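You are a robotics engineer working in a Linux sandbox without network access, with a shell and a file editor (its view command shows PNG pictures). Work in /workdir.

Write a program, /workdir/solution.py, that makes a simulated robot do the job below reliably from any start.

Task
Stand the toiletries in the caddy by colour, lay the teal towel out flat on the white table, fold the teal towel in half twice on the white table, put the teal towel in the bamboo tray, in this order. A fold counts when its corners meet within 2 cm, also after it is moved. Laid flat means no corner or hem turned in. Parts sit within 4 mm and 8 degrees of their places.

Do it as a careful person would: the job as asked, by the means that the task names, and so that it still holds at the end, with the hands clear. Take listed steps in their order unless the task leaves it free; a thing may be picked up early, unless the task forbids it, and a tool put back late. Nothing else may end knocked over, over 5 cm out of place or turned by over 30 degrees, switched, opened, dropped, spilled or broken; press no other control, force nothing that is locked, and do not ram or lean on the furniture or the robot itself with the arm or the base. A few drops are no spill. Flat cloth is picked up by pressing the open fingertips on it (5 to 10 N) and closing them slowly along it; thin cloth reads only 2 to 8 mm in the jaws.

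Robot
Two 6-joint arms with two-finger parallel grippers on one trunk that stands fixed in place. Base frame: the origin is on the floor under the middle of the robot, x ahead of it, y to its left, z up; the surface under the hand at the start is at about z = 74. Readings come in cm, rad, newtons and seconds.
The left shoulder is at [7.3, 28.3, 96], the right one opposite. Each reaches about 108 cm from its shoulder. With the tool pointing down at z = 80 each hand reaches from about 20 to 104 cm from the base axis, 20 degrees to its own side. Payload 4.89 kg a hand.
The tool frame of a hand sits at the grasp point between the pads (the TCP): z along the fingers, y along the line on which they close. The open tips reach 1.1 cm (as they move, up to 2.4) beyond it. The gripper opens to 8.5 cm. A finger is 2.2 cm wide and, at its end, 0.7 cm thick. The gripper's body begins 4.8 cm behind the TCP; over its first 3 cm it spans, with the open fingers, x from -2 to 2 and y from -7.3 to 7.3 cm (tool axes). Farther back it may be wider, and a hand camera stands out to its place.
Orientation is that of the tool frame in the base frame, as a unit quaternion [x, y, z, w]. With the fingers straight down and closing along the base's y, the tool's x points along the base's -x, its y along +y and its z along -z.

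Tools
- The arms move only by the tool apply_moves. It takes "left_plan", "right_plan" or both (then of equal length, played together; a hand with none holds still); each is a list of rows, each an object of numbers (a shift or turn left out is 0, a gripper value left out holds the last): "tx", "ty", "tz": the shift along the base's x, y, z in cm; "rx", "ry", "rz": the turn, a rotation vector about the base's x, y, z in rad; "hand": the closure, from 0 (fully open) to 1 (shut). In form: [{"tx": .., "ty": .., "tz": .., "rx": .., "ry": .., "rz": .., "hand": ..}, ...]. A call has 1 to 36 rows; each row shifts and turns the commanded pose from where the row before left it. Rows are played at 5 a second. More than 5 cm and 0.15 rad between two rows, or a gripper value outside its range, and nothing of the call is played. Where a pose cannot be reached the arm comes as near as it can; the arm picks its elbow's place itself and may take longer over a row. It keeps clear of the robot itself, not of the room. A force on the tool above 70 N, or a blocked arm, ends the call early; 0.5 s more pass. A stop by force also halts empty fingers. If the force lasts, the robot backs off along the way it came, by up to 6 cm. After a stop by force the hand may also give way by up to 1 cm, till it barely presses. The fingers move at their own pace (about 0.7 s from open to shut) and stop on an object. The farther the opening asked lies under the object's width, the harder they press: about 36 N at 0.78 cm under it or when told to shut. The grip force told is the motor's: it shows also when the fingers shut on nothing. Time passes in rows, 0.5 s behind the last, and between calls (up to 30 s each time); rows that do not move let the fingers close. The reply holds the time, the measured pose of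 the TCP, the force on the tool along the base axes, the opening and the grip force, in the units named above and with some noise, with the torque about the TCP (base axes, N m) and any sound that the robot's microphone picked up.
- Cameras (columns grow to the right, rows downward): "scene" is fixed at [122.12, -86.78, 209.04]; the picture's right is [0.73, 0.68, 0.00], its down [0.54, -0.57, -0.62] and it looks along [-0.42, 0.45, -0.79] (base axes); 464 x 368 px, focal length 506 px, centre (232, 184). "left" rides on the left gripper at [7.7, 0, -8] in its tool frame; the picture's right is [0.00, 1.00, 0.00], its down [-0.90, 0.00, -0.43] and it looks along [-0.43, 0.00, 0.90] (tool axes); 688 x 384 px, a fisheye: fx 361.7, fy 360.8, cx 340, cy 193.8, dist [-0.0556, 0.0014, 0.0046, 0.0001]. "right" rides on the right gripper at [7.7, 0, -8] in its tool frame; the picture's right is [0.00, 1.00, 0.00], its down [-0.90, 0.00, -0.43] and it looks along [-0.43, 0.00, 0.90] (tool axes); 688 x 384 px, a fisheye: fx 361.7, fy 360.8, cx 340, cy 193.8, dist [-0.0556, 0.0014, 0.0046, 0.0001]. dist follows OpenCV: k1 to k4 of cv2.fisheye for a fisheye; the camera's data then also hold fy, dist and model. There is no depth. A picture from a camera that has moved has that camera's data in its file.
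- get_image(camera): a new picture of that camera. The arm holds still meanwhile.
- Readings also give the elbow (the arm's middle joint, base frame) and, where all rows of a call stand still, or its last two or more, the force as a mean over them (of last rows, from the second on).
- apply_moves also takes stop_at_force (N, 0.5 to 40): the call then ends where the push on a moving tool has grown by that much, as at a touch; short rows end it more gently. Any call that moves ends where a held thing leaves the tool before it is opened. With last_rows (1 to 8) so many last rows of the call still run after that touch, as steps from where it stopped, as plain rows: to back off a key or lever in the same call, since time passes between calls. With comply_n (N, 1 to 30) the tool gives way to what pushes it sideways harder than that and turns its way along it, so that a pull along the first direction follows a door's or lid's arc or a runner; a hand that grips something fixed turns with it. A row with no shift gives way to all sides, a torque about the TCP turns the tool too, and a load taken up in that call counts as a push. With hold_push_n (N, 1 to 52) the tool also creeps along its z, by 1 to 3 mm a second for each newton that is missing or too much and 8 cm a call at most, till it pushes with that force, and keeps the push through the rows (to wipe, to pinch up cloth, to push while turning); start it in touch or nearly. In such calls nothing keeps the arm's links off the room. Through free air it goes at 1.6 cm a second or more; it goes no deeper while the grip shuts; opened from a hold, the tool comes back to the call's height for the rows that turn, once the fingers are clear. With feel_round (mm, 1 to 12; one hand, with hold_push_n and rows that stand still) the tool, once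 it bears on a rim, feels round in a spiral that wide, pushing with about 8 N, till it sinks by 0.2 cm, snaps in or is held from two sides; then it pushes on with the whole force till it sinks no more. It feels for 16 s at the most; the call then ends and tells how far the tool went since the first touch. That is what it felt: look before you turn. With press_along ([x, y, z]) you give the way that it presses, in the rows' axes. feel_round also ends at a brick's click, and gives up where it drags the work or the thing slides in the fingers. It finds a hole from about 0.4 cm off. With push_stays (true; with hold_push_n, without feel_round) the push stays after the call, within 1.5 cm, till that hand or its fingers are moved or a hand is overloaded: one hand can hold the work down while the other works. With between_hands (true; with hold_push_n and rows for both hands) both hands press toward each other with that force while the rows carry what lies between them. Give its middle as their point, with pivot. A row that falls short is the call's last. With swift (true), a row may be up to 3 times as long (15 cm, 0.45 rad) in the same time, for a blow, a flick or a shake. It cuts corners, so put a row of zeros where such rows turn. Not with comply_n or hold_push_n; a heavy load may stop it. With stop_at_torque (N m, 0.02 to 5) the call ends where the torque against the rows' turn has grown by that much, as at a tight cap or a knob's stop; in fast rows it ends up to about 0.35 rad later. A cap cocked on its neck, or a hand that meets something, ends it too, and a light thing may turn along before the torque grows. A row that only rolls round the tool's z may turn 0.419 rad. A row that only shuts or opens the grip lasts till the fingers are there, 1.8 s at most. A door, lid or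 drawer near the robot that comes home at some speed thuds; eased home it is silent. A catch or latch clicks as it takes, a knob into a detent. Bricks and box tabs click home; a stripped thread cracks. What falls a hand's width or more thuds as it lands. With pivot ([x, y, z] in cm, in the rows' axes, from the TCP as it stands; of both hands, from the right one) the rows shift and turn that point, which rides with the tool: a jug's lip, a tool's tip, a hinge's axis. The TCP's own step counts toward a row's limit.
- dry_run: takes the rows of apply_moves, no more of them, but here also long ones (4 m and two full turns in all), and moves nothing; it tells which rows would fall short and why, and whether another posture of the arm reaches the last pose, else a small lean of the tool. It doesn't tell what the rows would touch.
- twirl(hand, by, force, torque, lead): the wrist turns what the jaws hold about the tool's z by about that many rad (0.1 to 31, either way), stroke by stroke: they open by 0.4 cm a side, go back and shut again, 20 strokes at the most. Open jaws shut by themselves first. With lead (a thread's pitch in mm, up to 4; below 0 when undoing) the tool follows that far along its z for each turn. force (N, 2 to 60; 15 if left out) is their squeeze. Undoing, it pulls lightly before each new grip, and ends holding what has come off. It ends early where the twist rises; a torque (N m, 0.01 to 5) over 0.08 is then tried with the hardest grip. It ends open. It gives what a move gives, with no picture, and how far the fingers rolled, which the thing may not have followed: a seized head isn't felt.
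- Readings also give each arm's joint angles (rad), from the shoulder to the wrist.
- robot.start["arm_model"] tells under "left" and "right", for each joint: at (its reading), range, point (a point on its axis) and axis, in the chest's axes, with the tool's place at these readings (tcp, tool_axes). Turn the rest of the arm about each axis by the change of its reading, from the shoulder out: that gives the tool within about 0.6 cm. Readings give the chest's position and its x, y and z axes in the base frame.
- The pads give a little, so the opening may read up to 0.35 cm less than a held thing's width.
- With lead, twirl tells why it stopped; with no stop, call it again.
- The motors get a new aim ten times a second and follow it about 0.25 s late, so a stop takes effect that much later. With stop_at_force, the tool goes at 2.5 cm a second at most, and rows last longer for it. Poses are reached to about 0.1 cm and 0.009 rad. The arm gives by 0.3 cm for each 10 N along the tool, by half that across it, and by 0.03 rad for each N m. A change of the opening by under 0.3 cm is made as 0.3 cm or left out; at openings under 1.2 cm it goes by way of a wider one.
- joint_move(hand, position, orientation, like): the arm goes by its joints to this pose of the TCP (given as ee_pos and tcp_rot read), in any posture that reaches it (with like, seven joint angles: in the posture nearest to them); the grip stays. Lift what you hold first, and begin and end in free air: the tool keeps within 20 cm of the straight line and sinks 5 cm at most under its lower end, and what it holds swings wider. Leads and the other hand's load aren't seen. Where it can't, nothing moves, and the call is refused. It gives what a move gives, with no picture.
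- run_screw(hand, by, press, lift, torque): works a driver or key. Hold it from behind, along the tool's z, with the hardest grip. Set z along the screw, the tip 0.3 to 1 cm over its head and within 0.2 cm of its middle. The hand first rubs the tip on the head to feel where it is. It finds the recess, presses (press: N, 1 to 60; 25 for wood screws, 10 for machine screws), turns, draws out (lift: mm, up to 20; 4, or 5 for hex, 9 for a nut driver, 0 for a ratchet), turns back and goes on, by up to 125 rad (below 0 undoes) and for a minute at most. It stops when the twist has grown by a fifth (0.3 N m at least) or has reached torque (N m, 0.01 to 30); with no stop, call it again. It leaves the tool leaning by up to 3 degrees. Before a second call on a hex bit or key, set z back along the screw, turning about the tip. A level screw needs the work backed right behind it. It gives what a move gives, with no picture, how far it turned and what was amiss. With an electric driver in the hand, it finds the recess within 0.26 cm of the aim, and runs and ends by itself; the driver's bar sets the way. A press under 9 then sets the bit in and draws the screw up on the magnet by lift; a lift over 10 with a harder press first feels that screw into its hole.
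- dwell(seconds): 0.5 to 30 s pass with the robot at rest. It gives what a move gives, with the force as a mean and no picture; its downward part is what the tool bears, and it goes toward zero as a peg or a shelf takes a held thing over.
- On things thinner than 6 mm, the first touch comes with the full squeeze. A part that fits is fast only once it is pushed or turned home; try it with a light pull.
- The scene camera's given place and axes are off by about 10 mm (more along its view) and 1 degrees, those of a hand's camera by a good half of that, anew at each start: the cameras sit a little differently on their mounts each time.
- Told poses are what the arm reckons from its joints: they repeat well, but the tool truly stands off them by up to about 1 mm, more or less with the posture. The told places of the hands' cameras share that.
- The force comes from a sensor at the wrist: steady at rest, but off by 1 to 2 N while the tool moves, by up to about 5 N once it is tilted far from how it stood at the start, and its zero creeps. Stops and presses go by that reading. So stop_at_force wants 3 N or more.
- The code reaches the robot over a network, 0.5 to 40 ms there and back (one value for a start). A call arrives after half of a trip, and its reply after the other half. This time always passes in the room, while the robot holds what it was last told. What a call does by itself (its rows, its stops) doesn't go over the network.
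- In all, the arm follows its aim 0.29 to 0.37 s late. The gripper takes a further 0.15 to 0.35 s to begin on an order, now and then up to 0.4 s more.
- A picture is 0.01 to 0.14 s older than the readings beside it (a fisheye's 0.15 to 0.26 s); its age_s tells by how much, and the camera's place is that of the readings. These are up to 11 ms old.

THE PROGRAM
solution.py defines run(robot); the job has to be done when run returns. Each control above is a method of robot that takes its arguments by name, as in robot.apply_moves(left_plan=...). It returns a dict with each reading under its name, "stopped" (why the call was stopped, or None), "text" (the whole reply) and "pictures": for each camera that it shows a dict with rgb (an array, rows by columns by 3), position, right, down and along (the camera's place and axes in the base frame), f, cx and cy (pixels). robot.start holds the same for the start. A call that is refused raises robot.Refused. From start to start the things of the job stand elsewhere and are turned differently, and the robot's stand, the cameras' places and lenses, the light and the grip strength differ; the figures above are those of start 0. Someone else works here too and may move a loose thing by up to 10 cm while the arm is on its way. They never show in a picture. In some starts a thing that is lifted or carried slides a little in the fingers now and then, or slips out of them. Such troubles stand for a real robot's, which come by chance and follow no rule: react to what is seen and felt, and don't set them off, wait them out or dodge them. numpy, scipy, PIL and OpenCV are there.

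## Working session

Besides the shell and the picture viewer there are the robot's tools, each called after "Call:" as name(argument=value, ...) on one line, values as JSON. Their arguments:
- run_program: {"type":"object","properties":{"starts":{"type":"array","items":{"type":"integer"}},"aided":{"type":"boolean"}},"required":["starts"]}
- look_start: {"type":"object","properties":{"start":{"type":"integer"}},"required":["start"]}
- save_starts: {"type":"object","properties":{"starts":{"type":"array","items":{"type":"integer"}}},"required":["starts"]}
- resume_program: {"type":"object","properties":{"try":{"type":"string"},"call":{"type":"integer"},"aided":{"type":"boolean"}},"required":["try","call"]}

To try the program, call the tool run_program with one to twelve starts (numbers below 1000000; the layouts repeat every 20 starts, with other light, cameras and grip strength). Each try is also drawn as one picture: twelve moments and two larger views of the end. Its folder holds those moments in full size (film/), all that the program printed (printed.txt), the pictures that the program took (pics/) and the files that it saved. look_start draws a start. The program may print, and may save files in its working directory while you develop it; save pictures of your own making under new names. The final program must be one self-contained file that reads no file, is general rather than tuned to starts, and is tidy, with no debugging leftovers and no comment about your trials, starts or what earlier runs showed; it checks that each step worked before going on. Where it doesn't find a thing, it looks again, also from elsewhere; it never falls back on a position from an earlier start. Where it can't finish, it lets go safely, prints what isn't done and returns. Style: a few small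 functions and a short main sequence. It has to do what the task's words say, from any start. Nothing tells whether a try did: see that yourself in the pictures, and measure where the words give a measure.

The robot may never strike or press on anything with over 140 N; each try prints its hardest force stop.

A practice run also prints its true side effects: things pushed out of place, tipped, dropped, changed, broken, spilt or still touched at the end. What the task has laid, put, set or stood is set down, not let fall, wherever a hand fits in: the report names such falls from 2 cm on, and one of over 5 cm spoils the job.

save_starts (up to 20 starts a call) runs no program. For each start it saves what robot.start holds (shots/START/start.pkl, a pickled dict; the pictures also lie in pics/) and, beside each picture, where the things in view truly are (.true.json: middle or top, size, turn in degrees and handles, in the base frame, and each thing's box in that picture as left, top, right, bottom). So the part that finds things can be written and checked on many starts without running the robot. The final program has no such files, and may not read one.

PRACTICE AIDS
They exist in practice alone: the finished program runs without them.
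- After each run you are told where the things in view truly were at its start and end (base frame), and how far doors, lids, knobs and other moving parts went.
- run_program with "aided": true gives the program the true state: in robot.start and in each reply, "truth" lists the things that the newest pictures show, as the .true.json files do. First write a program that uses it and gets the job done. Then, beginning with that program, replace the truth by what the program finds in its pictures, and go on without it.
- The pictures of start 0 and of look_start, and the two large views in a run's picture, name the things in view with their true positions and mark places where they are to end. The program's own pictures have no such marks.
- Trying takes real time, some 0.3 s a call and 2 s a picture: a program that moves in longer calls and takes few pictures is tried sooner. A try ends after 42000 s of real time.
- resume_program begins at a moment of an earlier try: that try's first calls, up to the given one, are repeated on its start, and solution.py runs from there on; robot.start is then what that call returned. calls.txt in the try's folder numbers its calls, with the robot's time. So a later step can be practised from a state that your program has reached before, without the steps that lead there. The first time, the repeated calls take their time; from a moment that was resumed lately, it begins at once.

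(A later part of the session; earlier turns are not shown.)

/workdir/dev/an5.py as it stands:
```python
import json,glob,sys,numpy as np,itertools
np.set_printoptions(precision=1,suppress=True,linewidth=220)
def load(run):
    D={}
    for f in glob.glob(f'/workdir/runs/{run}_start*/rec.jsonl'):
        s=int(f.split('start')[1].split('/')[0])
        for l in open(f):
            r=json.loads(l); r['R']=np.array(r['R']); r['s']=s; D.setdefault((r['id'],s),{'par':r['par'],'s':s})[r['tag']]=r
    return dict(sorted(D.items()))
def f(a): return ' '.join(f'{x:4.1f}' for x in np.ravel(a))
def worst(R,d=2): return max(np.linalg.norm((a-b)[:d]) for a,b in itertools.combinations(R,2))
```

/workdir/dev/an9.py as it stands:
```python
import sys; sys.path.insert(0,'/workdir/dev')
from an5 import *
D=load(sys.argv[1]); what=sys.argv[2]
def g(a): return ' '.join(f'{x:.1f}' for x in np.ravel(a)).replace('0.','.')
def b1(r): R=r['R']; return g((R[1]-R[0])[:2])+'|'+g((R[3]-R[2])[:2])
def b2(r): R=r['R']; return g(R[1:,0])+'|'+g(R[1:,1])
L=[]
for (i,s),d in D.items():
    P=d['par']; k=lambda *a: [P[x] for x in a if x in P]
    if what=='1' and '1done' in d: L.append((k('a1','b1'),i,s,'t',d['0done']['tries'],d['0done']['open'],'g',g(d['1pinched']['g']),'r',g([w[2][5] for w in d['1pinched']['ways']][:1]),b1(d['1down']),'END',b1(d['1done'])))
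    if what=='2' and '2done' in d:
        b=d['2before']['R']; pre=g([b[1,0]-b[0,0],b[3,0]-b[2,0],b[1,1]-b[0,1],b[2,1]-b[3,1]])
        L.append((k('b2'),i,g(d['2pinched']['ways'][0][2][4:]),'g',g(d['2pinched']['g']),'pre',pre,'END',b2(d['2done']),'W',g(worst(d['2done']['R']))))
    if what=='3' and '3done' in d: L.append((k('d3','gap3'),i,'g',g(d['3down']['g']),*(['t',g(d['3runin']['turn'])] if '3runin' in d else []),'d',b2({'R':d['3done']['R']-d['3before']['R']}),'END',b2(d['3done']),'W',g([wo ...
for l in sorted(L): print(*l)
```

Call:
run_program(starts=[76,77,78,79,80,81,82,83,84,85,86,87], aided=true)

```text
start 76: the program ran to its end; ended at 1573 s after 886 calls; force stops 0; side effects: none; picture: runs/042_start76/film.png
truly, at the start (base frame, cm): caddy middle [41.8, 47.5, 75.8], turned -91.0 degrees; shampoo miniature middle [77.9, 39.7, 79.0], turned 52.0 degrees; shower gel miniature middle [70.7, 54.0, 78.6], turned 146.0 degrees; lotion miniature middle [51.6, 29.8, 78.4], turned -58.0 degrees; after-sun miniature middle [33.8, 45.5, 78.2], turned 17.0 degrees; wrapped soap middle [50.2, 45.2, 77.3], turned 47.0 degrees; teal towel middle [49.8, 5.5, 76.3], its own corners [[45.8, 17.0, 74.5], [41.6, 7.5, 74.6], [41.2, -7.9, 74.9], [50.1, 14.2, 79.8]], 26% lying open; white table top [65.0, 5.0, 74.0], turned -90.0 degrees; bamboo tray top [50.0, -32.5, 74.5], turned -90.0 degrees
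truly, at the end (base frame, cm): caddy middle [41.8, 47.5, 75.8], turned -91.0 degrees; shampoo miniature middle [42.0, 57.4, 79.8], turned 127.0 degrees; shower gel miniature middle [41.9, 52.4, 79.4], turned -169.0 degrees; lotion miniature middle [41.7, 47.4, 79.2], turned 3.0 degrees; after-sun miniature middle [41.8, 42.6, 79.0], turned 15.0 degrees; wrapped soap middle [41.5, 37.5, 78.1], turned 88.0 degrees; teal towel middle [63.3, 6.6, 74.7], its own corners [[81.7, 14.4, 76.9], [83.0, 16.7, 74.7], [41.5, 15.9, 74.4], [49.1, -10.7, 74.3]], 70% lying open; white table top [65.0, 5.0, 74.0], turned -90.0 degrees; bamboo tray top [50.0, -32.5, 74.5], turned -90.0 degrees; bamboo tray middle [50.0, -32.5, 75.2], turned -90.0 degrees

start 77: the program ran to its end; ended at 1165 s after 690 calls; force stops 0; side effects: none; picture: runs/042_start77/film.png
truly, at the start (base frame, cm): caddy middle [39.9, 25.9, 75.8], turned 76.0 degrees; shampoo miniature middle [62.0, 23.1, 79.0], turned 150.0 degrees; shower gel miniature middle [51.2, 21.9, 78.6], turned 76.0 degrees; lotion miniature middle [57.8, 39.2, 78.4], turned 145.0 degrees; after-sun miniature middle [36.5, 51.5, 78.2], turned 94.0 degrees; wrapped soap middle [69.8, 41.1, 77.3], turned -163.0 degrees; teal towel middle [45.8, -7.4, 76.1], its own corners [[41.9, 4.0, 74.6], [37.6, -5.4, 74.6], [36.6, -21.0, 74.3], [45.8, 1.1, 80.1]], 28% lying open; white table top [60.0, 0.0, 74.0], turned -90.0 degrees; bamboo tray top [45.0, -37.5, 74.5], turned -90.0 degrees; round vase middle [85.0, 45.0, 81.6], turned -90.0 degrees; bamboo tray middle [45.0, -37.5, 75.2], turned -90.0 degrees
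truly, at the end (base frame, cm): caddy middle [39.9, 25.9, 75.8], turned 76.0 degrees; shampoo miniature middle [37.4, 16.1, 79.8], turned -150.0 degrees; shower gel miniature middle [38.7, 21.0, 79.4], turned 136.0 degrees; lotion miniature middle [39.9, 25.8, 79.2], turned -170.0 degrees; after-sun miniature middle [41.2, 30.6, 79.0], turned 154.0 degrees; wrapped soap middle [42.4, 35.6, 78.1], turned -104.0 degrees; teal towel middle [45.2, -37.0, 75.7], its own corners [[55.0, -43.8, 75.3], [54.6, -43.7, 74.8], [54.9, -43.6, 76.7], [55.6, -43.4, 75.9]], 26% lying open; white table top [60.0, 0.0, 74.0], turned -90.0 degrees; bamboo tray top [45.0, -37.5, 74.5], turned -90.0 degrees; bamboo tray middle [45.0, -37.5, 75.2], turned -90.0 degrees

start 78: the program ran to its end; ended at 1590 s after 902 calls; force stops 0; side effects: none; picture: runs/042_start78/film.png
truly, at the start (base frame, cm): caddy middle [45.3, 37.3, 75.8], turned 89.0 degrees; shampoo miniature middle [63.8, 43.8, 79.0], turned -124.0 degrees; shower gel miniature middle [62.3, 27.2, 78.6], turned 53.0 degrees; lotion miniature middle [68.7, 8.5, 78.4], turned -4.0 degrees; after-sun miniature middle [41.3, 17.1, 78.2], turned 111.0 degrees; wrapped soap middle [74.8, 24.5, 77.3], turned -31.0 degrees; teal towel middle [49.2, -9.2, 76.1], its own corners [[43.7, 0.8, 74.5], [41.0, -10.1, 74.5], [40.0, -21.0, 74.6], [45.9, -1.0, 79.2]], 28% lying open; white table top [65.0, -5.0, 74.0], turned -90.0 degrees; bamboo tray top [50.0, -42.5, 74.5], turned -90.0 degrees; bamboo tray middle [50.0, -42.5, 75.2], turned -90.0 degrees
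truly, at the end (base frame, cm): caddy middle [45.3, 37.3, 75.8], turned 89.0 degrees; shampoo miniature middle [45.2, 27.2, 79.8], turned -124.0 degrees; shower gel miniature middle [45.2, 32.2, 79.4], turned 72.0 degrees; lotion miniature middle [45.3, 37.3, 79.2], turned 56.0 degrees; after-sun miniature middle [45.3, 42.3, 79.0], turned 112.0 degrees; wrapped soap middle [45.4, 47.3, 78.1], turned -91.0 degrees; teal towel middle [49.6, -41.7, 75.7], its own corners [[59.0, -34.6, 74.8], [59.1, -34.6, 75.4], [58.5, -33.9, 75.9], [58.7, -34.3, 76.8]], 26% lying open; white table top [65.0, -5.0, 74.0], turned -90.0 degrees; bamboo tray top [50.0, -42.5, 74.5], turned -90.0 degrees; bamboo tray middle [50.0, -42.5, 75.2], turned -90.0 degrees

start 79: the program ran to its end; ended at 2246 s after 1248 calls; force stops 0; side effects: none; picture: runs/042_start79/film.png
truly, at the start (base frame, cm): caddy middle [36.2, 18.3, 75.8], turned 101.0 degrees; shampoo miniature middle [67.4, 18.5, 79.0], turned 14.0 degrees; shower gel miniature middle [33.1, 35.6, 78.6], turned 6.0 degrees; lotion miniature middle [38.4, 42.8, 78.4], turned 138.0 degrees; after-sun miniature middle [70.0, 11.6, 78.2], turned -110.0 degrees; wrapped soap middle [48.4, 31.7, 77.3], turned -83.0 degrees; teal towel middle [41.1, -14.2, 76.1], its own corners [[38.1, -2.3, 74.6], [33.4, -11.2, 74.7], [27.9, -25.6, 74.3], [42.5, -6.1, 80.1]], 28% lying open; white table top [60.0, -10.0, 74.0], turned -90.0 degrees; bamboo tray top [45.0, -47.5, 74.5], turned -90.0 degrees; bamboo tray middle [45.0, -47.5, 75.2], turned -90.0 degrees; round vase middle [85.0, 35.0, 81.6], turned -90.0 degrees
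truly, at the end (base frame, cm): caddy middle [36.2, 18.3, 75.8], turned 101.0 degrees; shampoo miniature middle [38.2, 8.4, 79.8], turned 14.0 degrees; shower gel miniature middle [37.2, 13.4, 79.4], turned 6.0 degrees; lotion miniature middle [36.2, 18.4, 79.2], turned 123.0 degrees; after-sun miniature middle [35.2, 23.2, 79.0], turned -110.0 degrees; wrapped soap middle [34.2, 28.2, 78.1], turned -79.0 degrees; teal towel middle [45.6, -46.1, 75.7], its own corners [[53.2, -38.3, 77.1], [55.3, -38.4, 75.7], [54.6, -38.2, 75.2], [54.9, -39.2, 74.8]], 26% lying open; white table top [60.0, -10.0, 74.0], turned -90.0 degrees; bamboo tray top [45.0, -47.5, 74.5], turned -90.0 degrees; bamboo tray middle [45.0, -47.5, 75.2], turned -90.0 degrees

start 80: the program ran to its end; ended at 1782 s after 919 calls; force stops 0; side effects: none; picture: runs/042_start80/film.png
truly, at the start (base frame, cm): caddy middle [53.5, 26.5, 75.8], turned -87.0 degrees; shampoo miniature middle [44.2, 26.5, 79.0], turned -8.0 degrees; shower gel miniature middle [38.0, 17.0, 78.6], turned -147.0 degrees; lotion miniature middle [75.9, 38.1, 78.4], turned -94.0 degrees; after-sun miniature middle [61.9, 33.8, 78.2], turned 87.0 degrees; wrapped soap middle [68.6, 44.4, 77.3], turned 148.0 degrees; teal towel middle [53.4, -20.9, 76.0], its own corners [[47.6, -11.0, 74.5], [45.4, -21.9, 74.6], [45.0, -33.8, 74.7], [49.4, -13.0, 79.0]], 28% lying open; white table top [70.0, -10.0, 74.0], turned -90.0 degrees; bamboo tray top [55.0, -47.5, 74.5], turned -90.0 degrees; round vase middle [95.0, 35.0, 81.6], turned -90.0 degrees; bamboo tray middle [55.0, -47.5, 75.2], turned -90.0 degrees
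truly, at the end (base frame, cm): caddy middle [53.5, 26.5, 75.8], turned -87.0 degrees; shampoo miniature middle [52.8, 36.5, 79.8], turned -20.0 degrees; shower gel miniature middle [53.2, 31.5, 79.4], turned -146.0 degrees; lotion miniature middle [53.5, 26.4, 79.2], turned -89.0 degrees; after-sun miniature middle [53.8, 21.5, 79.0], turned 87.0 degrees; wrapped soap middle [54.1, 16.5, 78.1], turned -87.0 degrees; teal towel middle [54.9, -46.6, 75.7], its own corners [[64.9, -52.5, 74.8], [65.5, -52.4, 75.4], [65.8, -51.9, 75.8], [64.8, -51.9, 77.1]], 26% lying open; white table top [70.0, -10.0, 74.0], turned -90.0 degrees; bamboo tray top [55.0, -47.5, 74.5], turned -90.0 degrees; bamboo tray middle [55.0, -47.5, 75.2], turned -90.0 degrees

start 81: the program ran to its end; ended at 2101 s after 1239 calls; force stops 0; side effects: none; picture: runs/042_start81/film.png
truly, at the start (base frame, cm): caddy middle [34.2, 19.7, 75.8], turned -91.0 degrees; shampoo miniature middle [64.4, 23.7, 79.0], turned 173.0 degrees; shower gel miniature middle [54.0, 11.5, 78.6], turned -138.0 degrees; lotion miniature middle [48.0, 21.2, 78.4], turned 62.0 degrees; after-sun miniature middle [63.2, 41.1, 78.2], turned 49.0 degrees; wrapped soap middle [54.4, 24.6, 77.3], turned 26.0 degrees; teal towel middle [36.4, -13.0, 75.9], its own corners [[33.9, -2.1, 74.5], [28.9, -11.0, 74.5], [25.1, -24.7, 74.6], [38.5, -4.5, 80.1]], 29% lying open; white table top [55.0, -10.0, 74.0], turned -90.0 degrees; bamboo tray top [40.0, -47.5, 74.5], turned -90.0 degrees; round vase middle [80.0, 35.0, 81.6], turned -90.0 degrees
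truly, at the end (base frame, cm): caddy middle [34.2, 19.7, 75.8], turned -91.0 degrees; shampoo miniature middle [34.3, 29.7, 79.8], turned 173.0 degrees; shower gel miniature middle [34.2, 24.6, 79.4], turned -78.0 degrees; lotion miniature middle [34.3, 19.6, 79.2], turned 62.0 degrees; after-sun miniature middle [34.1, 14.7, 79.0], turned 49.0 degrees; wrapped soap middle [34.0, 9.6, 78.1], turned 89.0 degrees; teal towel middle [40.3, -47.8, 75.7], its own corners [[50.0, -55.0, 75.4], [50.0, -54.4, 74.8], [49.1, -54.7, 76.5], [50.5, -54.5, 76.3]], 27% lying open; white table top [55.0, -10.0, 74.0], turned -90.0 degrees; bamboo tray top [40.0, -47.5, 74.5], turned -90.0 degrees; bamboo tray middle [40.0, -47.5, 75.2], turned -90.0 degrees

start 82: the program ran to its end; ended at 1781 s after 1047 calls; force stops 0; side effects: none; picture: runs/042_start82/film.png
truly, at the start (base frame, cm): caddy middle [44.2, 20.3, 75.8], turned 98.0 degrees; shampoo miniature middle [65.4, 16.1, 79.0], turned -45.0 degrees; shower gel miniature middle [70.0, 40.9, 78.6], turned 157.0 degrees; lotion miniature middle [46.0, 39.8, 78.4], turned 160.0 degrees; after-sun miniature middle [63.5, 31.2, 78.2], turned -31.0 degrees; wrapped soap middle [69.6, 24.4, 77.3], turned 23.0 degrees; teal towel middle [48.5, -7.3, 76.1], its own corners [[44.6, 4.2, 74.6], [40.4, -5.2, 74.6], [39.0, -21.0, 74.3], [48.9, 1.2, 80.0]], 27% lying open; white table top [65.0, -5.0, 74.0], turned -90.0 degrees; bamboo tray top [50.0, -42.5, 74.5], turned -90.0 degrees; round vase middle [90.0, 40.0, 81.6], turned -90.0 degrees; bamboo tray middle [50.0, -42.5, 75.2], turned -90.0 degrees
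truly, at the end (base frame, cm): caddy middle [44.2, 20.3, 75.8], turned 98.0 degrees; shampoo miniature middle [45.7, 10.4, 79.8], turned -46.0 degrees; shower gel miniature middle [45.0, 15.4, 79.4], turned 157.0 degrees; lotion miniature middle [44.3, 20.3, 79.2], turned 158.0 degrees; after-sun miniature middle [43.6, 25.1, 79.0], turned -31.0 degrees; wrapped soap middle [42.9, 30.2, 78.1], turned 98.0 degrees; teal towel middle [50.7, -41.3, 75.7], its own corners [[58.9, -33.4, 76.4], [60.8, -34.0, 76.0], [60.2, -33.9, 75.4], [60.3, -34.8, 74.8]], 26% lying open; white table top [65.0, -5.0, 74.0], turned -90.0 degrees; bamboo tray top [50.0, -42.5, 74.5], turned -90.0 degrees; bamboo tray middle [50.0, -42.5, 75.2], turned -90.0 degrees

start 83: the program ran to its end; ended at 2611 s after 1751 calls; force stops 0; side effects: none; picture: runs/042_start83/film.png
truly, at the start (base frame, cm): caddy middle [31.3, 33.1, 75.8], turned -94.0 degrees; shampoo miniature middle [39.9, 31.1, 79.0], turned 78.0 degrees; shower gel miniature middle [39.6, 21.0, 78.6], turned -76.0 degrees; lotion miniature middle [44.7, 41.4, 78.4], turned 16.0 degrees; after-sun miniature middle [60.2, 23.8, 78.2], turned -50.0 degrees; wrapped soap middle [46.5, 34.1, 77.3], turned 143.0 degrees; teal towel middle [36.4, -10.7, 76.0], its own corners [[33.3, 0.6, 74.5], [28.5, -8.8, 74.7], [24.1, -21.8, 74.7], [37.1, -2.4, 79.8]], 30% lying open; white table top [55.0, -5.0, 74.0], turned -90.0 degrees; bamboo tray top [40.0, -42.5, 74.5], turned -90.0 degrees; round vase middle [80.0, 40.0, 81.6], turned -90.0 degrees
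truly, at the end (base frame, cm): caddy middle [31.3, 33.1, 75.8], turned -94.0 degrees; shampoo miniature middle [32.2, 43.1, 79.8], turned 139.0 degrees; shower gel miniature middle [31.8, 38.2, 79.4], turned -16.0 degrees; lotion miniature middle [31.3, 33.1, 79.2], turned 76.0 degrees; after-sun miniature middle [30.9, 28.1, 79.0], turned -54.0 degrees; wrapped soap middle [42.3, 35.8, 75.1], turned 149.0 degrees; teal towel middle [39.5, -42.1, 75.8], its own corners [[49.1, -48.6, 75.3], [48.5, -49.2, 74.8], [48.8, -48.9, 76.8], [49.9, -48.5, 75.9]], 26% lying open; white table top [55.0, -5.0, 74.0], turned -90.0 degrees; bamboo tray top [40.0, -42.5, 74.5], turned -90.0 degrees; bamboo tray middle [40.0, -42.5, 75.2], turned -90.0 degrees
Not done: check, as the pink toiletry would not go into the caddy.

start 84: the program ran to its end; ended at 1802 s after 1093 calls; force stops 0; side effects: none; picture: runs/042_start84/film.png
truly, at the start (base frame, cm): caddy middle [41.0, 23.0, 75.8], turned -84.0 degrees; shampoo miniature middle [50.6, 24.9, 79.0], turned 84.0 degrees; shower gel miniature middle [69.5, 36.3, 78.6], turned -133.0 degrees; lotion miniature middle [51.5, 35.2, 78.4], turned -39.0 degrees; after-sun miniature middle [59.5, 21.6, 78.2], turned -32.0 degrees; wrapped soap middle [51.9, 12.2, 77.3], turned -174.0 degrees; teal towel middle [47.0, -18.6, 76.1], its own corners [[42.8, -7.1, 74.6], [38.8, -16.7, 74.7], [35.0, -29.1, 74.3], [47.4, -10.4, 80.0]], 28% lying open; white table top [65.0, -10.0, 74.0], turned -90.0 degrees; bamboo tray top [50.0, -47.5, 74.5], turned -90.0 degrees; round vase middle [90.0, 35.0, 81.6], turned -90.0 degrees; bamboo tray middle [50.0, -47.5, 75.2], turned -90.0 degrees
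truly, at the end (base frame, cm): caddy middle [41.0, 23.0, 75.8], turned -84.0 degrees; shampoo miniature middle [40.0, 33.0, 79.8], turned 84.0 degrees; shower gel miniature middle [40.5, 27.9, 79.4], turned -133.0 degrees; lotion miniature middle [40.9, 23.1, 79.2], turned -40.0 degrees; after-sun miniature middle [41.5, 18.2, 79.0], turned -32.0 degrees; wrapped soap middle [42.0, 13.1, 78.1], turned -84.0 degrees; teal towel middle [49.9, -46.7, 75.7], its own corners [[59.3, -40.6, 74.8], [59.8, -40.0, 75.3], [59.7, -39.3, 75.9], [59.5, -40.0, 77.0]], 25% lying open; white table top [65.0, -10.0, 74.0], turned -90.0 degrees; bamboo tray top [50.0, -47.5, 74.5], turned -90.0 degrees; bamboo tray middle [50.0, -47.5, 75.2], turned -90.0 degrees

start 85: the program ran to its end; ended at 1588 s after 981 calls; force stops 0; side effects: none; picture: runs/042_start85/film.png
truly, at the start (base frame, cm): caddy middle [35.0, 43.9, 75.8], turned 94.0 degrees; shampoo miniature middle [67.6, 22.5, 79.0], turned 2.0 degrees; shower gel miniature middle [46.1, 42.3, 78.6], turned 76.0 degrees; lotion miniature middle [68.8, 33.3, 78.4], turned 47.0 degrees; after-sun miniature middle [34.2, 21.8, 78.2], turned -118.0 degrees; wrapped soap middle [50.1, 28.1, 77.3], turned -76.0 degrees; teal towel middle [42.5, 1.6, 76.1], its own corners [[38.6, 12.2, 74.6], [34.6, 2.1, 74.4], [31.9, -9.2, 74.7], [44.8, 8.0, 78.4]], 28% lying open; white table top [60.0, 0.0, 74.0], turned -90.0 degrees; bamboo tray top [45.0, -37.5, 74.5], turned -90.0 degrees; round vase middle [85.0, 45.0, 81.6], turned -90.0 degrees
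truly, at the end (base frame, cm): caddy middle [35.0, 43.9, 75.8], turned 94.0 degrees; shampoo miniature middle [35.7, 34.0, 79.8], turned 1.0 degrees; shower gel miniature middle [35.5, 39.0, 79.4], turned 76.0 degrees; lotion miniature middle [35.0, 44.0, 79.2], turned 46.0 degrees; after-sun miniature middle [34.7, 49.0, 79.0], turned -118.0 degrees; wrapped soap middle [34.3, 53.9, 78.1], turned -86.0 degrees; teal towel middle [46.4, -1.6, 74.9], its own corners [[63.3, 13.9, 74.3], [49.5, 14.4, 74.3], [30.4, -18.9, 78.5], [54.1, -10.0, 74.6]], 50% lying open; white table top [60.0, 0.0, 74.0], turned -90.0 degrees; bamboo tray top [45.0, -37.5, 74.5], turned -90.0 degrees; bamboo tray middle [45.0, -37.5, 75.2], turned -90.0 degrees

start 86: the program ran to its end; ended at 1414 s after 796 calls; force stops 0; side effects: none; picture: runs/042_start86/film.png
truly, at the start (base frame, cm): caddy middle [43.4, 41.5, 75.8], turned -6.0 degrees; shampoo miniature middle [71.9, 42.3, 79.0], turned -62.0 degrees; shower gel miniature middle [57.1, 26.4, 78.6], turned 105.0 degrees; lotion miniature middle [35.6, 30.7, 78.4], turned -48.0 degrees; after-sun miniature middle [76.3, 34.6, 78.2], turned -32.0 degrees; wrapped soap middle [63.1, 17.7, 77.3], turned 137.0 degrees; teal towel middle [46.4, -9.3, 76.2], its own corners [[40.9, 0.5, 74.6], [38.8, -10.2, 74.5], [37.9, -21.4, 74.6], [47.3, -2.7, 79.8]], 26% lying open; white table top [60.0, 0.0, 74.0], turned -90.0 degrees; bamboo tray top [45.0, -37.5, 74.5], turned -90.0 degrees; round vase middle [85.0, 45.0, 81.6], turned -90.0 degrees; bamboo tray middle [45.0, -37.5, 75.2], turned -90.0 degrees
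truly, at the end (base frame, cm): caddy middle [43.4, 41.5, 75.8], turned -6.0 degrees; shampoo miniature middle [33.5, 42.7, 79.8], turned -63.0 degrees; shower gel miniature middle [38.5, 42.1, 79.4], turned 105.0 degrees; lotion miniature middle [43.4, 41.5, 79.2], turned -48.0 degrees; after-sun miniature middle [48.5, 40.9, 79.0], turned -32.0 degrees; wrapped soap middle [53.3, 40.3, 78.1], turned 173.0 degrees; teal towel middle [44.4, -35.9, 75.7], its own corners [[53.4, -27.9, 75.9], [52.8, -28.5, 77.0], [53.7, -28.6, 74.8], [54.0, -28.6, 75.4]], 26% lying open; white table top [60.0, 0.0, 74.0], turned -90.0 degrees; bamboo tray top [45.0, -37.5, 74.5], turned -90.0 degrees; bamboo tray middle [45.0, -37.5, 75.2], turned -90.0 degrees

start 87: the program ran to its end; ended at 2891 s after 1959 calls; force stops 0; side effects: none; picture: runs/042_start87/film.png
truly, at the start (base frame, cm): caddy middle [29.0, 18.0, 75.8], turned -79.0 degrees; shampoo miniature middle [42.7, 16.0, 79.0], turned -145.0 degrees; shower gel miniature middle [60.9, 14.6, 78.6], turned 176.0 degrees; lotion miniature middle [54.1, 32.6, 78.4], turned -131.0 degrees; after-sun miniature middle [45.1, 48.3, 78.2], turned -141.0 degrees; wrapped soap middle [67.1, 38.8, 77.3], turned -115.0 degrees; teal towel middle [42.8, -8.0, 76.1], its own corners [[38.9, 2.6, 74.6], [35.0, -7.4, 74.5], [31.5, -17.1, 74.5], [41.9, 0.3, 80.9]], 27% lying open; white table top [55.0, -5.0, 74.0], turned -90.0 degrees; bamboo tray top [40.0, -42.5, 74.5], turned -90.0 degrees; round vase middle [80.0, 40.0, 81.6], turned -90.0 degrees
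truly, at the end (base frame, cm): caddy middle [28.9, 18.0, 75.8], turned -78.0 degrees; shampoo miniature middle [27.0, 27.8, 79.8], turned -145.0 degrees; shower gel miniature middle [27.9, 23.0, 79.4], turned 176.0 degrees; lotion miniature middle [29.0, 18.0, 79.2], turned 35.0 degrees; after-sun miniature middle [59.9, 15.0, 78.2], turned -53.0 degrees; wrapped soap middle [30.9, 8.3, 78.1], turned -79.0 degrees; teal towel middle [39.5, -41.6, 75.8], its own corners [[49.9, -47.6, 76.0], [49.2, -47.7, 76.8], [48.8, -48.4, 74.8], [49.5, -48.3, 75.6]], 26% lying open; white table top [55.0, -5.0, 74.0], turned -90.0 degrees; bamboo tray top [40.0, -42.5, 74.5], turned -90.0 degrees; bamboo tray middle [40.0, -42.5, 75.2], turned -90.0 degrees
Not done: check, as the yellow toiletry would not go into the caddy.
```

```bash
cd /workdir; sed -i "s/k('a1','b1')/k('a1','b1','firm')/; s/k('b2')/k('b2','firm')/" dev/an9.py; python dev/an9.py 042 1 | sed 's/ r .* END//'; python dev/an9.py 042 2 | sed 's/ pre .* END//'; python dev/an9.py 042 3 | sed 's/^\[\] //; s/ g [0-9.]*//'; grep -h -A4 "TROUBLE" runs/042_*/log.txt | grep "Trouble: " | cut -c1-150 | sort | uniq -c; grep "!!" runs/042_*/log.txt | grep -v "left the tool" | cut -c10-170 | head -20
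```

```text
[3] 2 78 t 4 1.0 g 4.0 2.7 .1 .1|.7 .8
[3] 3 79 t 6 1.0 g 3.8 4.4 .8 .6|.6 1.7
[3] 5 81 t 3 1.0 g 2.6 16.4 -2.4 .0|.0 1.2
[3] 6 82 t 3 1.0 g 3.1 3.9 .2 .4|-.7 1.4
[3] 7 83 t 4 1.0 g 5.5 3.2 -.5 .6|.5 1.6
[3] 9 85 t 4 1.0 g 6.7 5.2 -.6 1.1|.9 1.9
[3] 10 86 t 3 0.98 g 3.7 1.6 .0 .1|-.7 1.2
[3] 11 87 t 4 1.0 g 5.7 6.5 1.3 .3|.2 1.0
[3] 12 76 t 5 1.0 g 5.3 4.3 -.6 .4|-.2 .6
[3] 14 78 t 5 0.99 g 4.4 3.7 -.7 .0|.9 1.3
[3] 15 79 t 7 1.0 g 8.7 6.3 .3 -.2|.6 1.1
[3] 16 80 t 16 1.0 g 5.2 5.8 .1 .3|.5 1.7
[3] 18 82 t 9 1.0 g 6.0 5.5 -.1 -.3|-.0 1.3
[3] 20 84 t 7 1.0 g 4.9 15.8 -.8 .1|-.7 1.2
[3] 21 85 t 4 1.0 g 4.1 4.5 -.3 .3|.6 1.6
[3] 22 86 t 3 0.99 g 2.6 14.3 -2.1 .7|-25.3 8.8
[3] 25 77 t 3 0.99 g 5.4 4.2 .1 .4|.2 1.5
[3] 26 78 t 3 1.0 g 3.0 4.2 -.1 .1|.6 1.3
[3] 27 79 t 10 1.0 g 3.5 4.3 .9 .3|.6 1.0
[3] 29 81 t 7 1.0 g 6.1 5.6 .9 .1|.3 1.2
[3] 31 83 t 7 0.99 g 4.3 2.9 -.7 .9|.2 1.5
[3] 32 84 t 6 1.0 g 6.2 4.5 .7 .2|1.4 1.3
[3] 34 86 t 5 1.0 g 4.4 4.7 .1 .1|.6 1.4
[3] 35 87 t 4 1.0 g 8.0 5.5 -.1 .7|.3 1.3
[99] 0 76 t 5 0.96 g 6.1 7.0 -.9 .8|.9 1.3
[99] 1 77 t 3 0.98 g 4.9 21.4 -1.4 -.9|-.4 2.1
[99] 4 80 t 3 1.0 g 7.0 25.5 -2.2 -.2|-25.2 9.3
[99] 8 84 t 3 1.0 g 3.8 7.1 -1.1 .0|.2 1.4
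[99] 13 77 t 3 1.0 g 23.2 5.2 -9.8 -1.4|-1.7 2.6
[99] 17 81 t 8 1.0 g 16.1 5.7 -.1 .4|.0 .8
[99] 19 83 t 6 1.0 g 2.5 5.7 -1.2 -.1|.1 1.2
[99] 23 87 t 3 1.0 g 8.1 6.8 -1.5 -.1|.4 1.6
[99] 24 76 t 4 0.99 g 28.6 .2 -26.6 -7.7|-2.3 1.3
[99] 30 82 t 3 1.0 g 4.8 7.0 .7 .2|.4 .9
[3] 2 .0 -.8 g 7.8 .2 .9 -.3|.3 .1 -.2 W 1.2
[3] 3 .0 .8 g 4.1 .7 1.0 .9|1.0 .3 -.2 W 1.2
[3] 5 .0 .8 g 4.9 .3 .7 .2|-2.1 -.4 -.4 W 2.1
[3] 6 .0 -.8 g 5.8 .4 .8 .1|.3 -.9 .0 W 1.3
[3] 7 .0 .8 g 5.4 .6 1.2 .8|-.2 .5 -.1 W 1.3
[3] 9 .0 .8 g 7.6 1.2 1.4 1.1|-.3 -.2 -1.1 W 1.6
[3] 10 .0 .8 g 7.7 .1 1.2 .3|.1 -1.1 .0 W 1.6
[3] 11 .0 .8 g 6.6 .3 .8 -.0|1.4 1.7 1.4 W 1.9
[3] 12 .0 -.8 g 7.1 .3 .5 -.3|-.3 -.1 .7 W 1.2
[3] 14 .0 .8 g 5.0 .0 .3 .1|-.6 -.1 -.9 W .9
[3] 15 .0 -.8 g 5.4 -.1 .6 -.0|.4 .2 -.2 W .7
[3] 16 .0 .8 g 5.4 .4 .5 .2|.2 .1 -.4 W .6
[3] 18 .0 .8 g 4.3 -.3 -.1 .1|.3 -.4 -.4 W .8
[3] 20 .0 -.8 g 4.9 .1 .7 .1|-.5 -.8 -.2 W 1.1
[3] 21 .0 -.8 g 3.7 .4 .3 -.0|-.3 -.3 -.6 W .6
[3] 25 .0 -.8 g 5.4 .4 1.0 .6|.2 -.3 -.5 W 1.0
[3] 26 .0 .8 g 4.3 .1 .0 .2|-.0 .7 -.0 W .7
[3] 27 .0 -.8 g 5.2 .3 1.0 -.1|1.0 .6 .3 W 1.2
[3] 29 .3 .8 g 5.6 .2 .7 -.7|.8 .1 .1 W 1.4
[3] 31 .0 -.8 g 18.9 .9 1.8 .8|-.7 -.8 -.6 W 2.0
[3] 32 .0 -.8 g 7.4 .3 .6 .5|.9 1.4 .4 W 1.5
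[3] 34 .0 -.8 g 4.6 .2 .4 .3|.3 .7 .0 W .8
[3] 35 -.1 -.8 g 12.6 .7 .8 .3|.1 -.3 -.6 W .9
[99] 0 .0 .8 g 11.2 .9 1.4 1.2|-.5 -.1 -.7 W 1.4
[99] 8 .0 .8 g 6.8 .0 .3 -.2|-1.2 -.3 -.1 W 1.2
[99] 17 .0 .7 g 9.5 .4 1.6 1.0|.1 -.5 -.3 W 1.7
[99] 19 .0 -.8 g 11.8 .1 .8 .3|-1.0 .2 .5 W 1.5
[99] 23 -.1 -.8 g 9.8 -.1 -.1 -.6|-1.5 -.3 -.5 W 1.5
[99] 30 .0 .8 g 19.6 .2 .8 -.4|.9 .6 .5 W 1.2
0 t 3.2 d .2 .1 -.1|-.2 -.1 .2 END 1.2 1.5 1.1|-.7 -.2 -.5 W 1.4 1.5
2 t 2.8 d -.2 -.3 -.3|-.3 -.5 -.2 END .0 .6 -.6|.0 -.4 -.4 W 1.2 1.2
3 t 3.2 d -.1 -.1 -.3|-.3 -.2 .2 END .6 .9 .6|.7 .1 -.0 W 1.2 .9
5 t 3.4 d -.1 -.2 -.6|.2 .1 .6 END .3 .5 -.4|-1.9 -.3 .2 W 2.1 2.2
6 t 3.2 d -.1 -.4 -.7|-.3 -.4 .7 END .3 .4 -.6|-.0 -1.3 .7 W 1.3 2.2
7 t 3.4 d .2 .1 -.2|-.2 -.4 -.0 END .8 1.3 .6|-.4 .1 -.1 W 1.3 1.3
8 t 3.2 d -.2 -.7 -.5|-.2 .0 .4 END -.2 -.4 -.7|-1.4 -.3 .3 W 1.2 1.8
9 t 3.2 d .0 -.1 -.3|-.3 -.2 .0 END 1.2 1.3 .8|-.6 -.5 -1.1 W 1.6 1.4
10 t 3.2 d -.1 -.5 -1.0|-.2 -.3 -.1 END -.0 .7 -.7|-.1 -1.4 -.1 W 1.6 1.9
11 t 3.4 d -.3 -.4 -.9|-.2 -.3 .0 END -.1 .4 -1.0|1.2 1.4 1.4 W 1.9 1.8
12 t 2.4 d .0 .1 -.3|-.1 -.4 -.4 END .3 .6 -.6|-.4 -.5 .3 W 1.2 1.4
14 t 3.2 d .3 .1 .1|-.1 -.1 .4 END .3 .4 .2|-.7 -.2 -.5 W .9 .8
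15 t 2.9 d -.3 -.3 -1.6|-.1 .0 .8 END -.4 .3 -1.6|.3 .2 .5 W .7 1.9
16 t 3.2 d .2 .4 -.3|-.3 -.7 -.2 END .6 .9 -.1|-.1 -.6 -.6 W .6 1.1
17 t 3.1 d .0 .3 -.1|-.1 -.2 -.1 END .4 1.9 .9|.0 -.7 -.4 W 1.7 2.0
18 t 3.3 d .1 .2 -.7|-.3 -.4 .5 END -.2 .1 -.6|.0 -.8 .1 W .8 1.1
19 t 2.8 d -.1 -.1 -.4|.0 .1 .2 END -.0 .7 -.1|-1.0 .3 .7 W 1.5 1.7
20 t 3.0 d .3 .1 -2.0|-.1 -.2 1.6 END .4 .8 -1.8|-.6 -1.1 1.5 W 1.1 3.7
21 t 2.5 d .0 .1 .4|.0 -.1 .1 END .4 .4 .4|-.3 -.4 -.5 W .6 .6
23 t 2.9 d -.1 -.1 -1.7|-.2 -.0 2.0 END -.2 -.2 -2.3|-1.7 -.3 1.5 W 1.5 3.8
25 t 3.2 d .0 -.0 -.3|-.1 -.0 .4 END .4 1.0 .3|.1 -.3 -.1 W 1.0 1.0
26 t 3.2 d .0 -.5 -.5|.0 .0 .3 END .1 -.5 -.3|.0 .7 .3 W .7 .9
27 t 2.5 d -.6 -.6 -1.6|.0 .2 .7 END -.3 .4 -1.7|1.0 .8 1.0 W 1.2 2.1
29 t 3.2 d -.2 -.2 -.2|-.2 -.0 .2 END .0 .5 -.9|.6 .1 .3 W 1.4 1.4
30 t 3.1 d -.3 -.3 -1.0|.0 .2 .9 END -.1 .5 -1.4|.9 .8 1.4 W 1.2 2.0
31 t 3.2 d -.3 -.4 -.5|.1 .0 .3 END .6 1.4 .3|-.6 -.8 -.3 W 2.0 1.6
32 t 3.2 d .2 -.2 -.3|-.3 -.1 .2 END .5 .3 .2|.6 1.3 .6 W 1.5 1.4
34 t 3.1 d .1 -.7 -1.2|-.3 -.0 .1 END .3 -.3 -.9|.0 .7 .1 W .8 1.2
35 t 2.9 d .0 .2 .1|-.3 -.5 -.1 END .7 1.1 .4|-.1 -.8 -.7 W .9 1.4
      5 <run_path>.Trouble: the towel does not lie neatly folded
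      1 <run_path>.Trouble: the towel would not lie flat
      2 <run_path>.Trouble: the towel's corners do not meet
start79/log.txt:273/465 !! stopped stopped in row 10 (left hand): the arm was blocked (hand on the other arm); the commanded pose is now the measured one
start79/log.txt:275/466 !! stopped stopped in row 1 (left hand): the arm was blocked (arm near the other arm); the commanded pose is now the measured one
```

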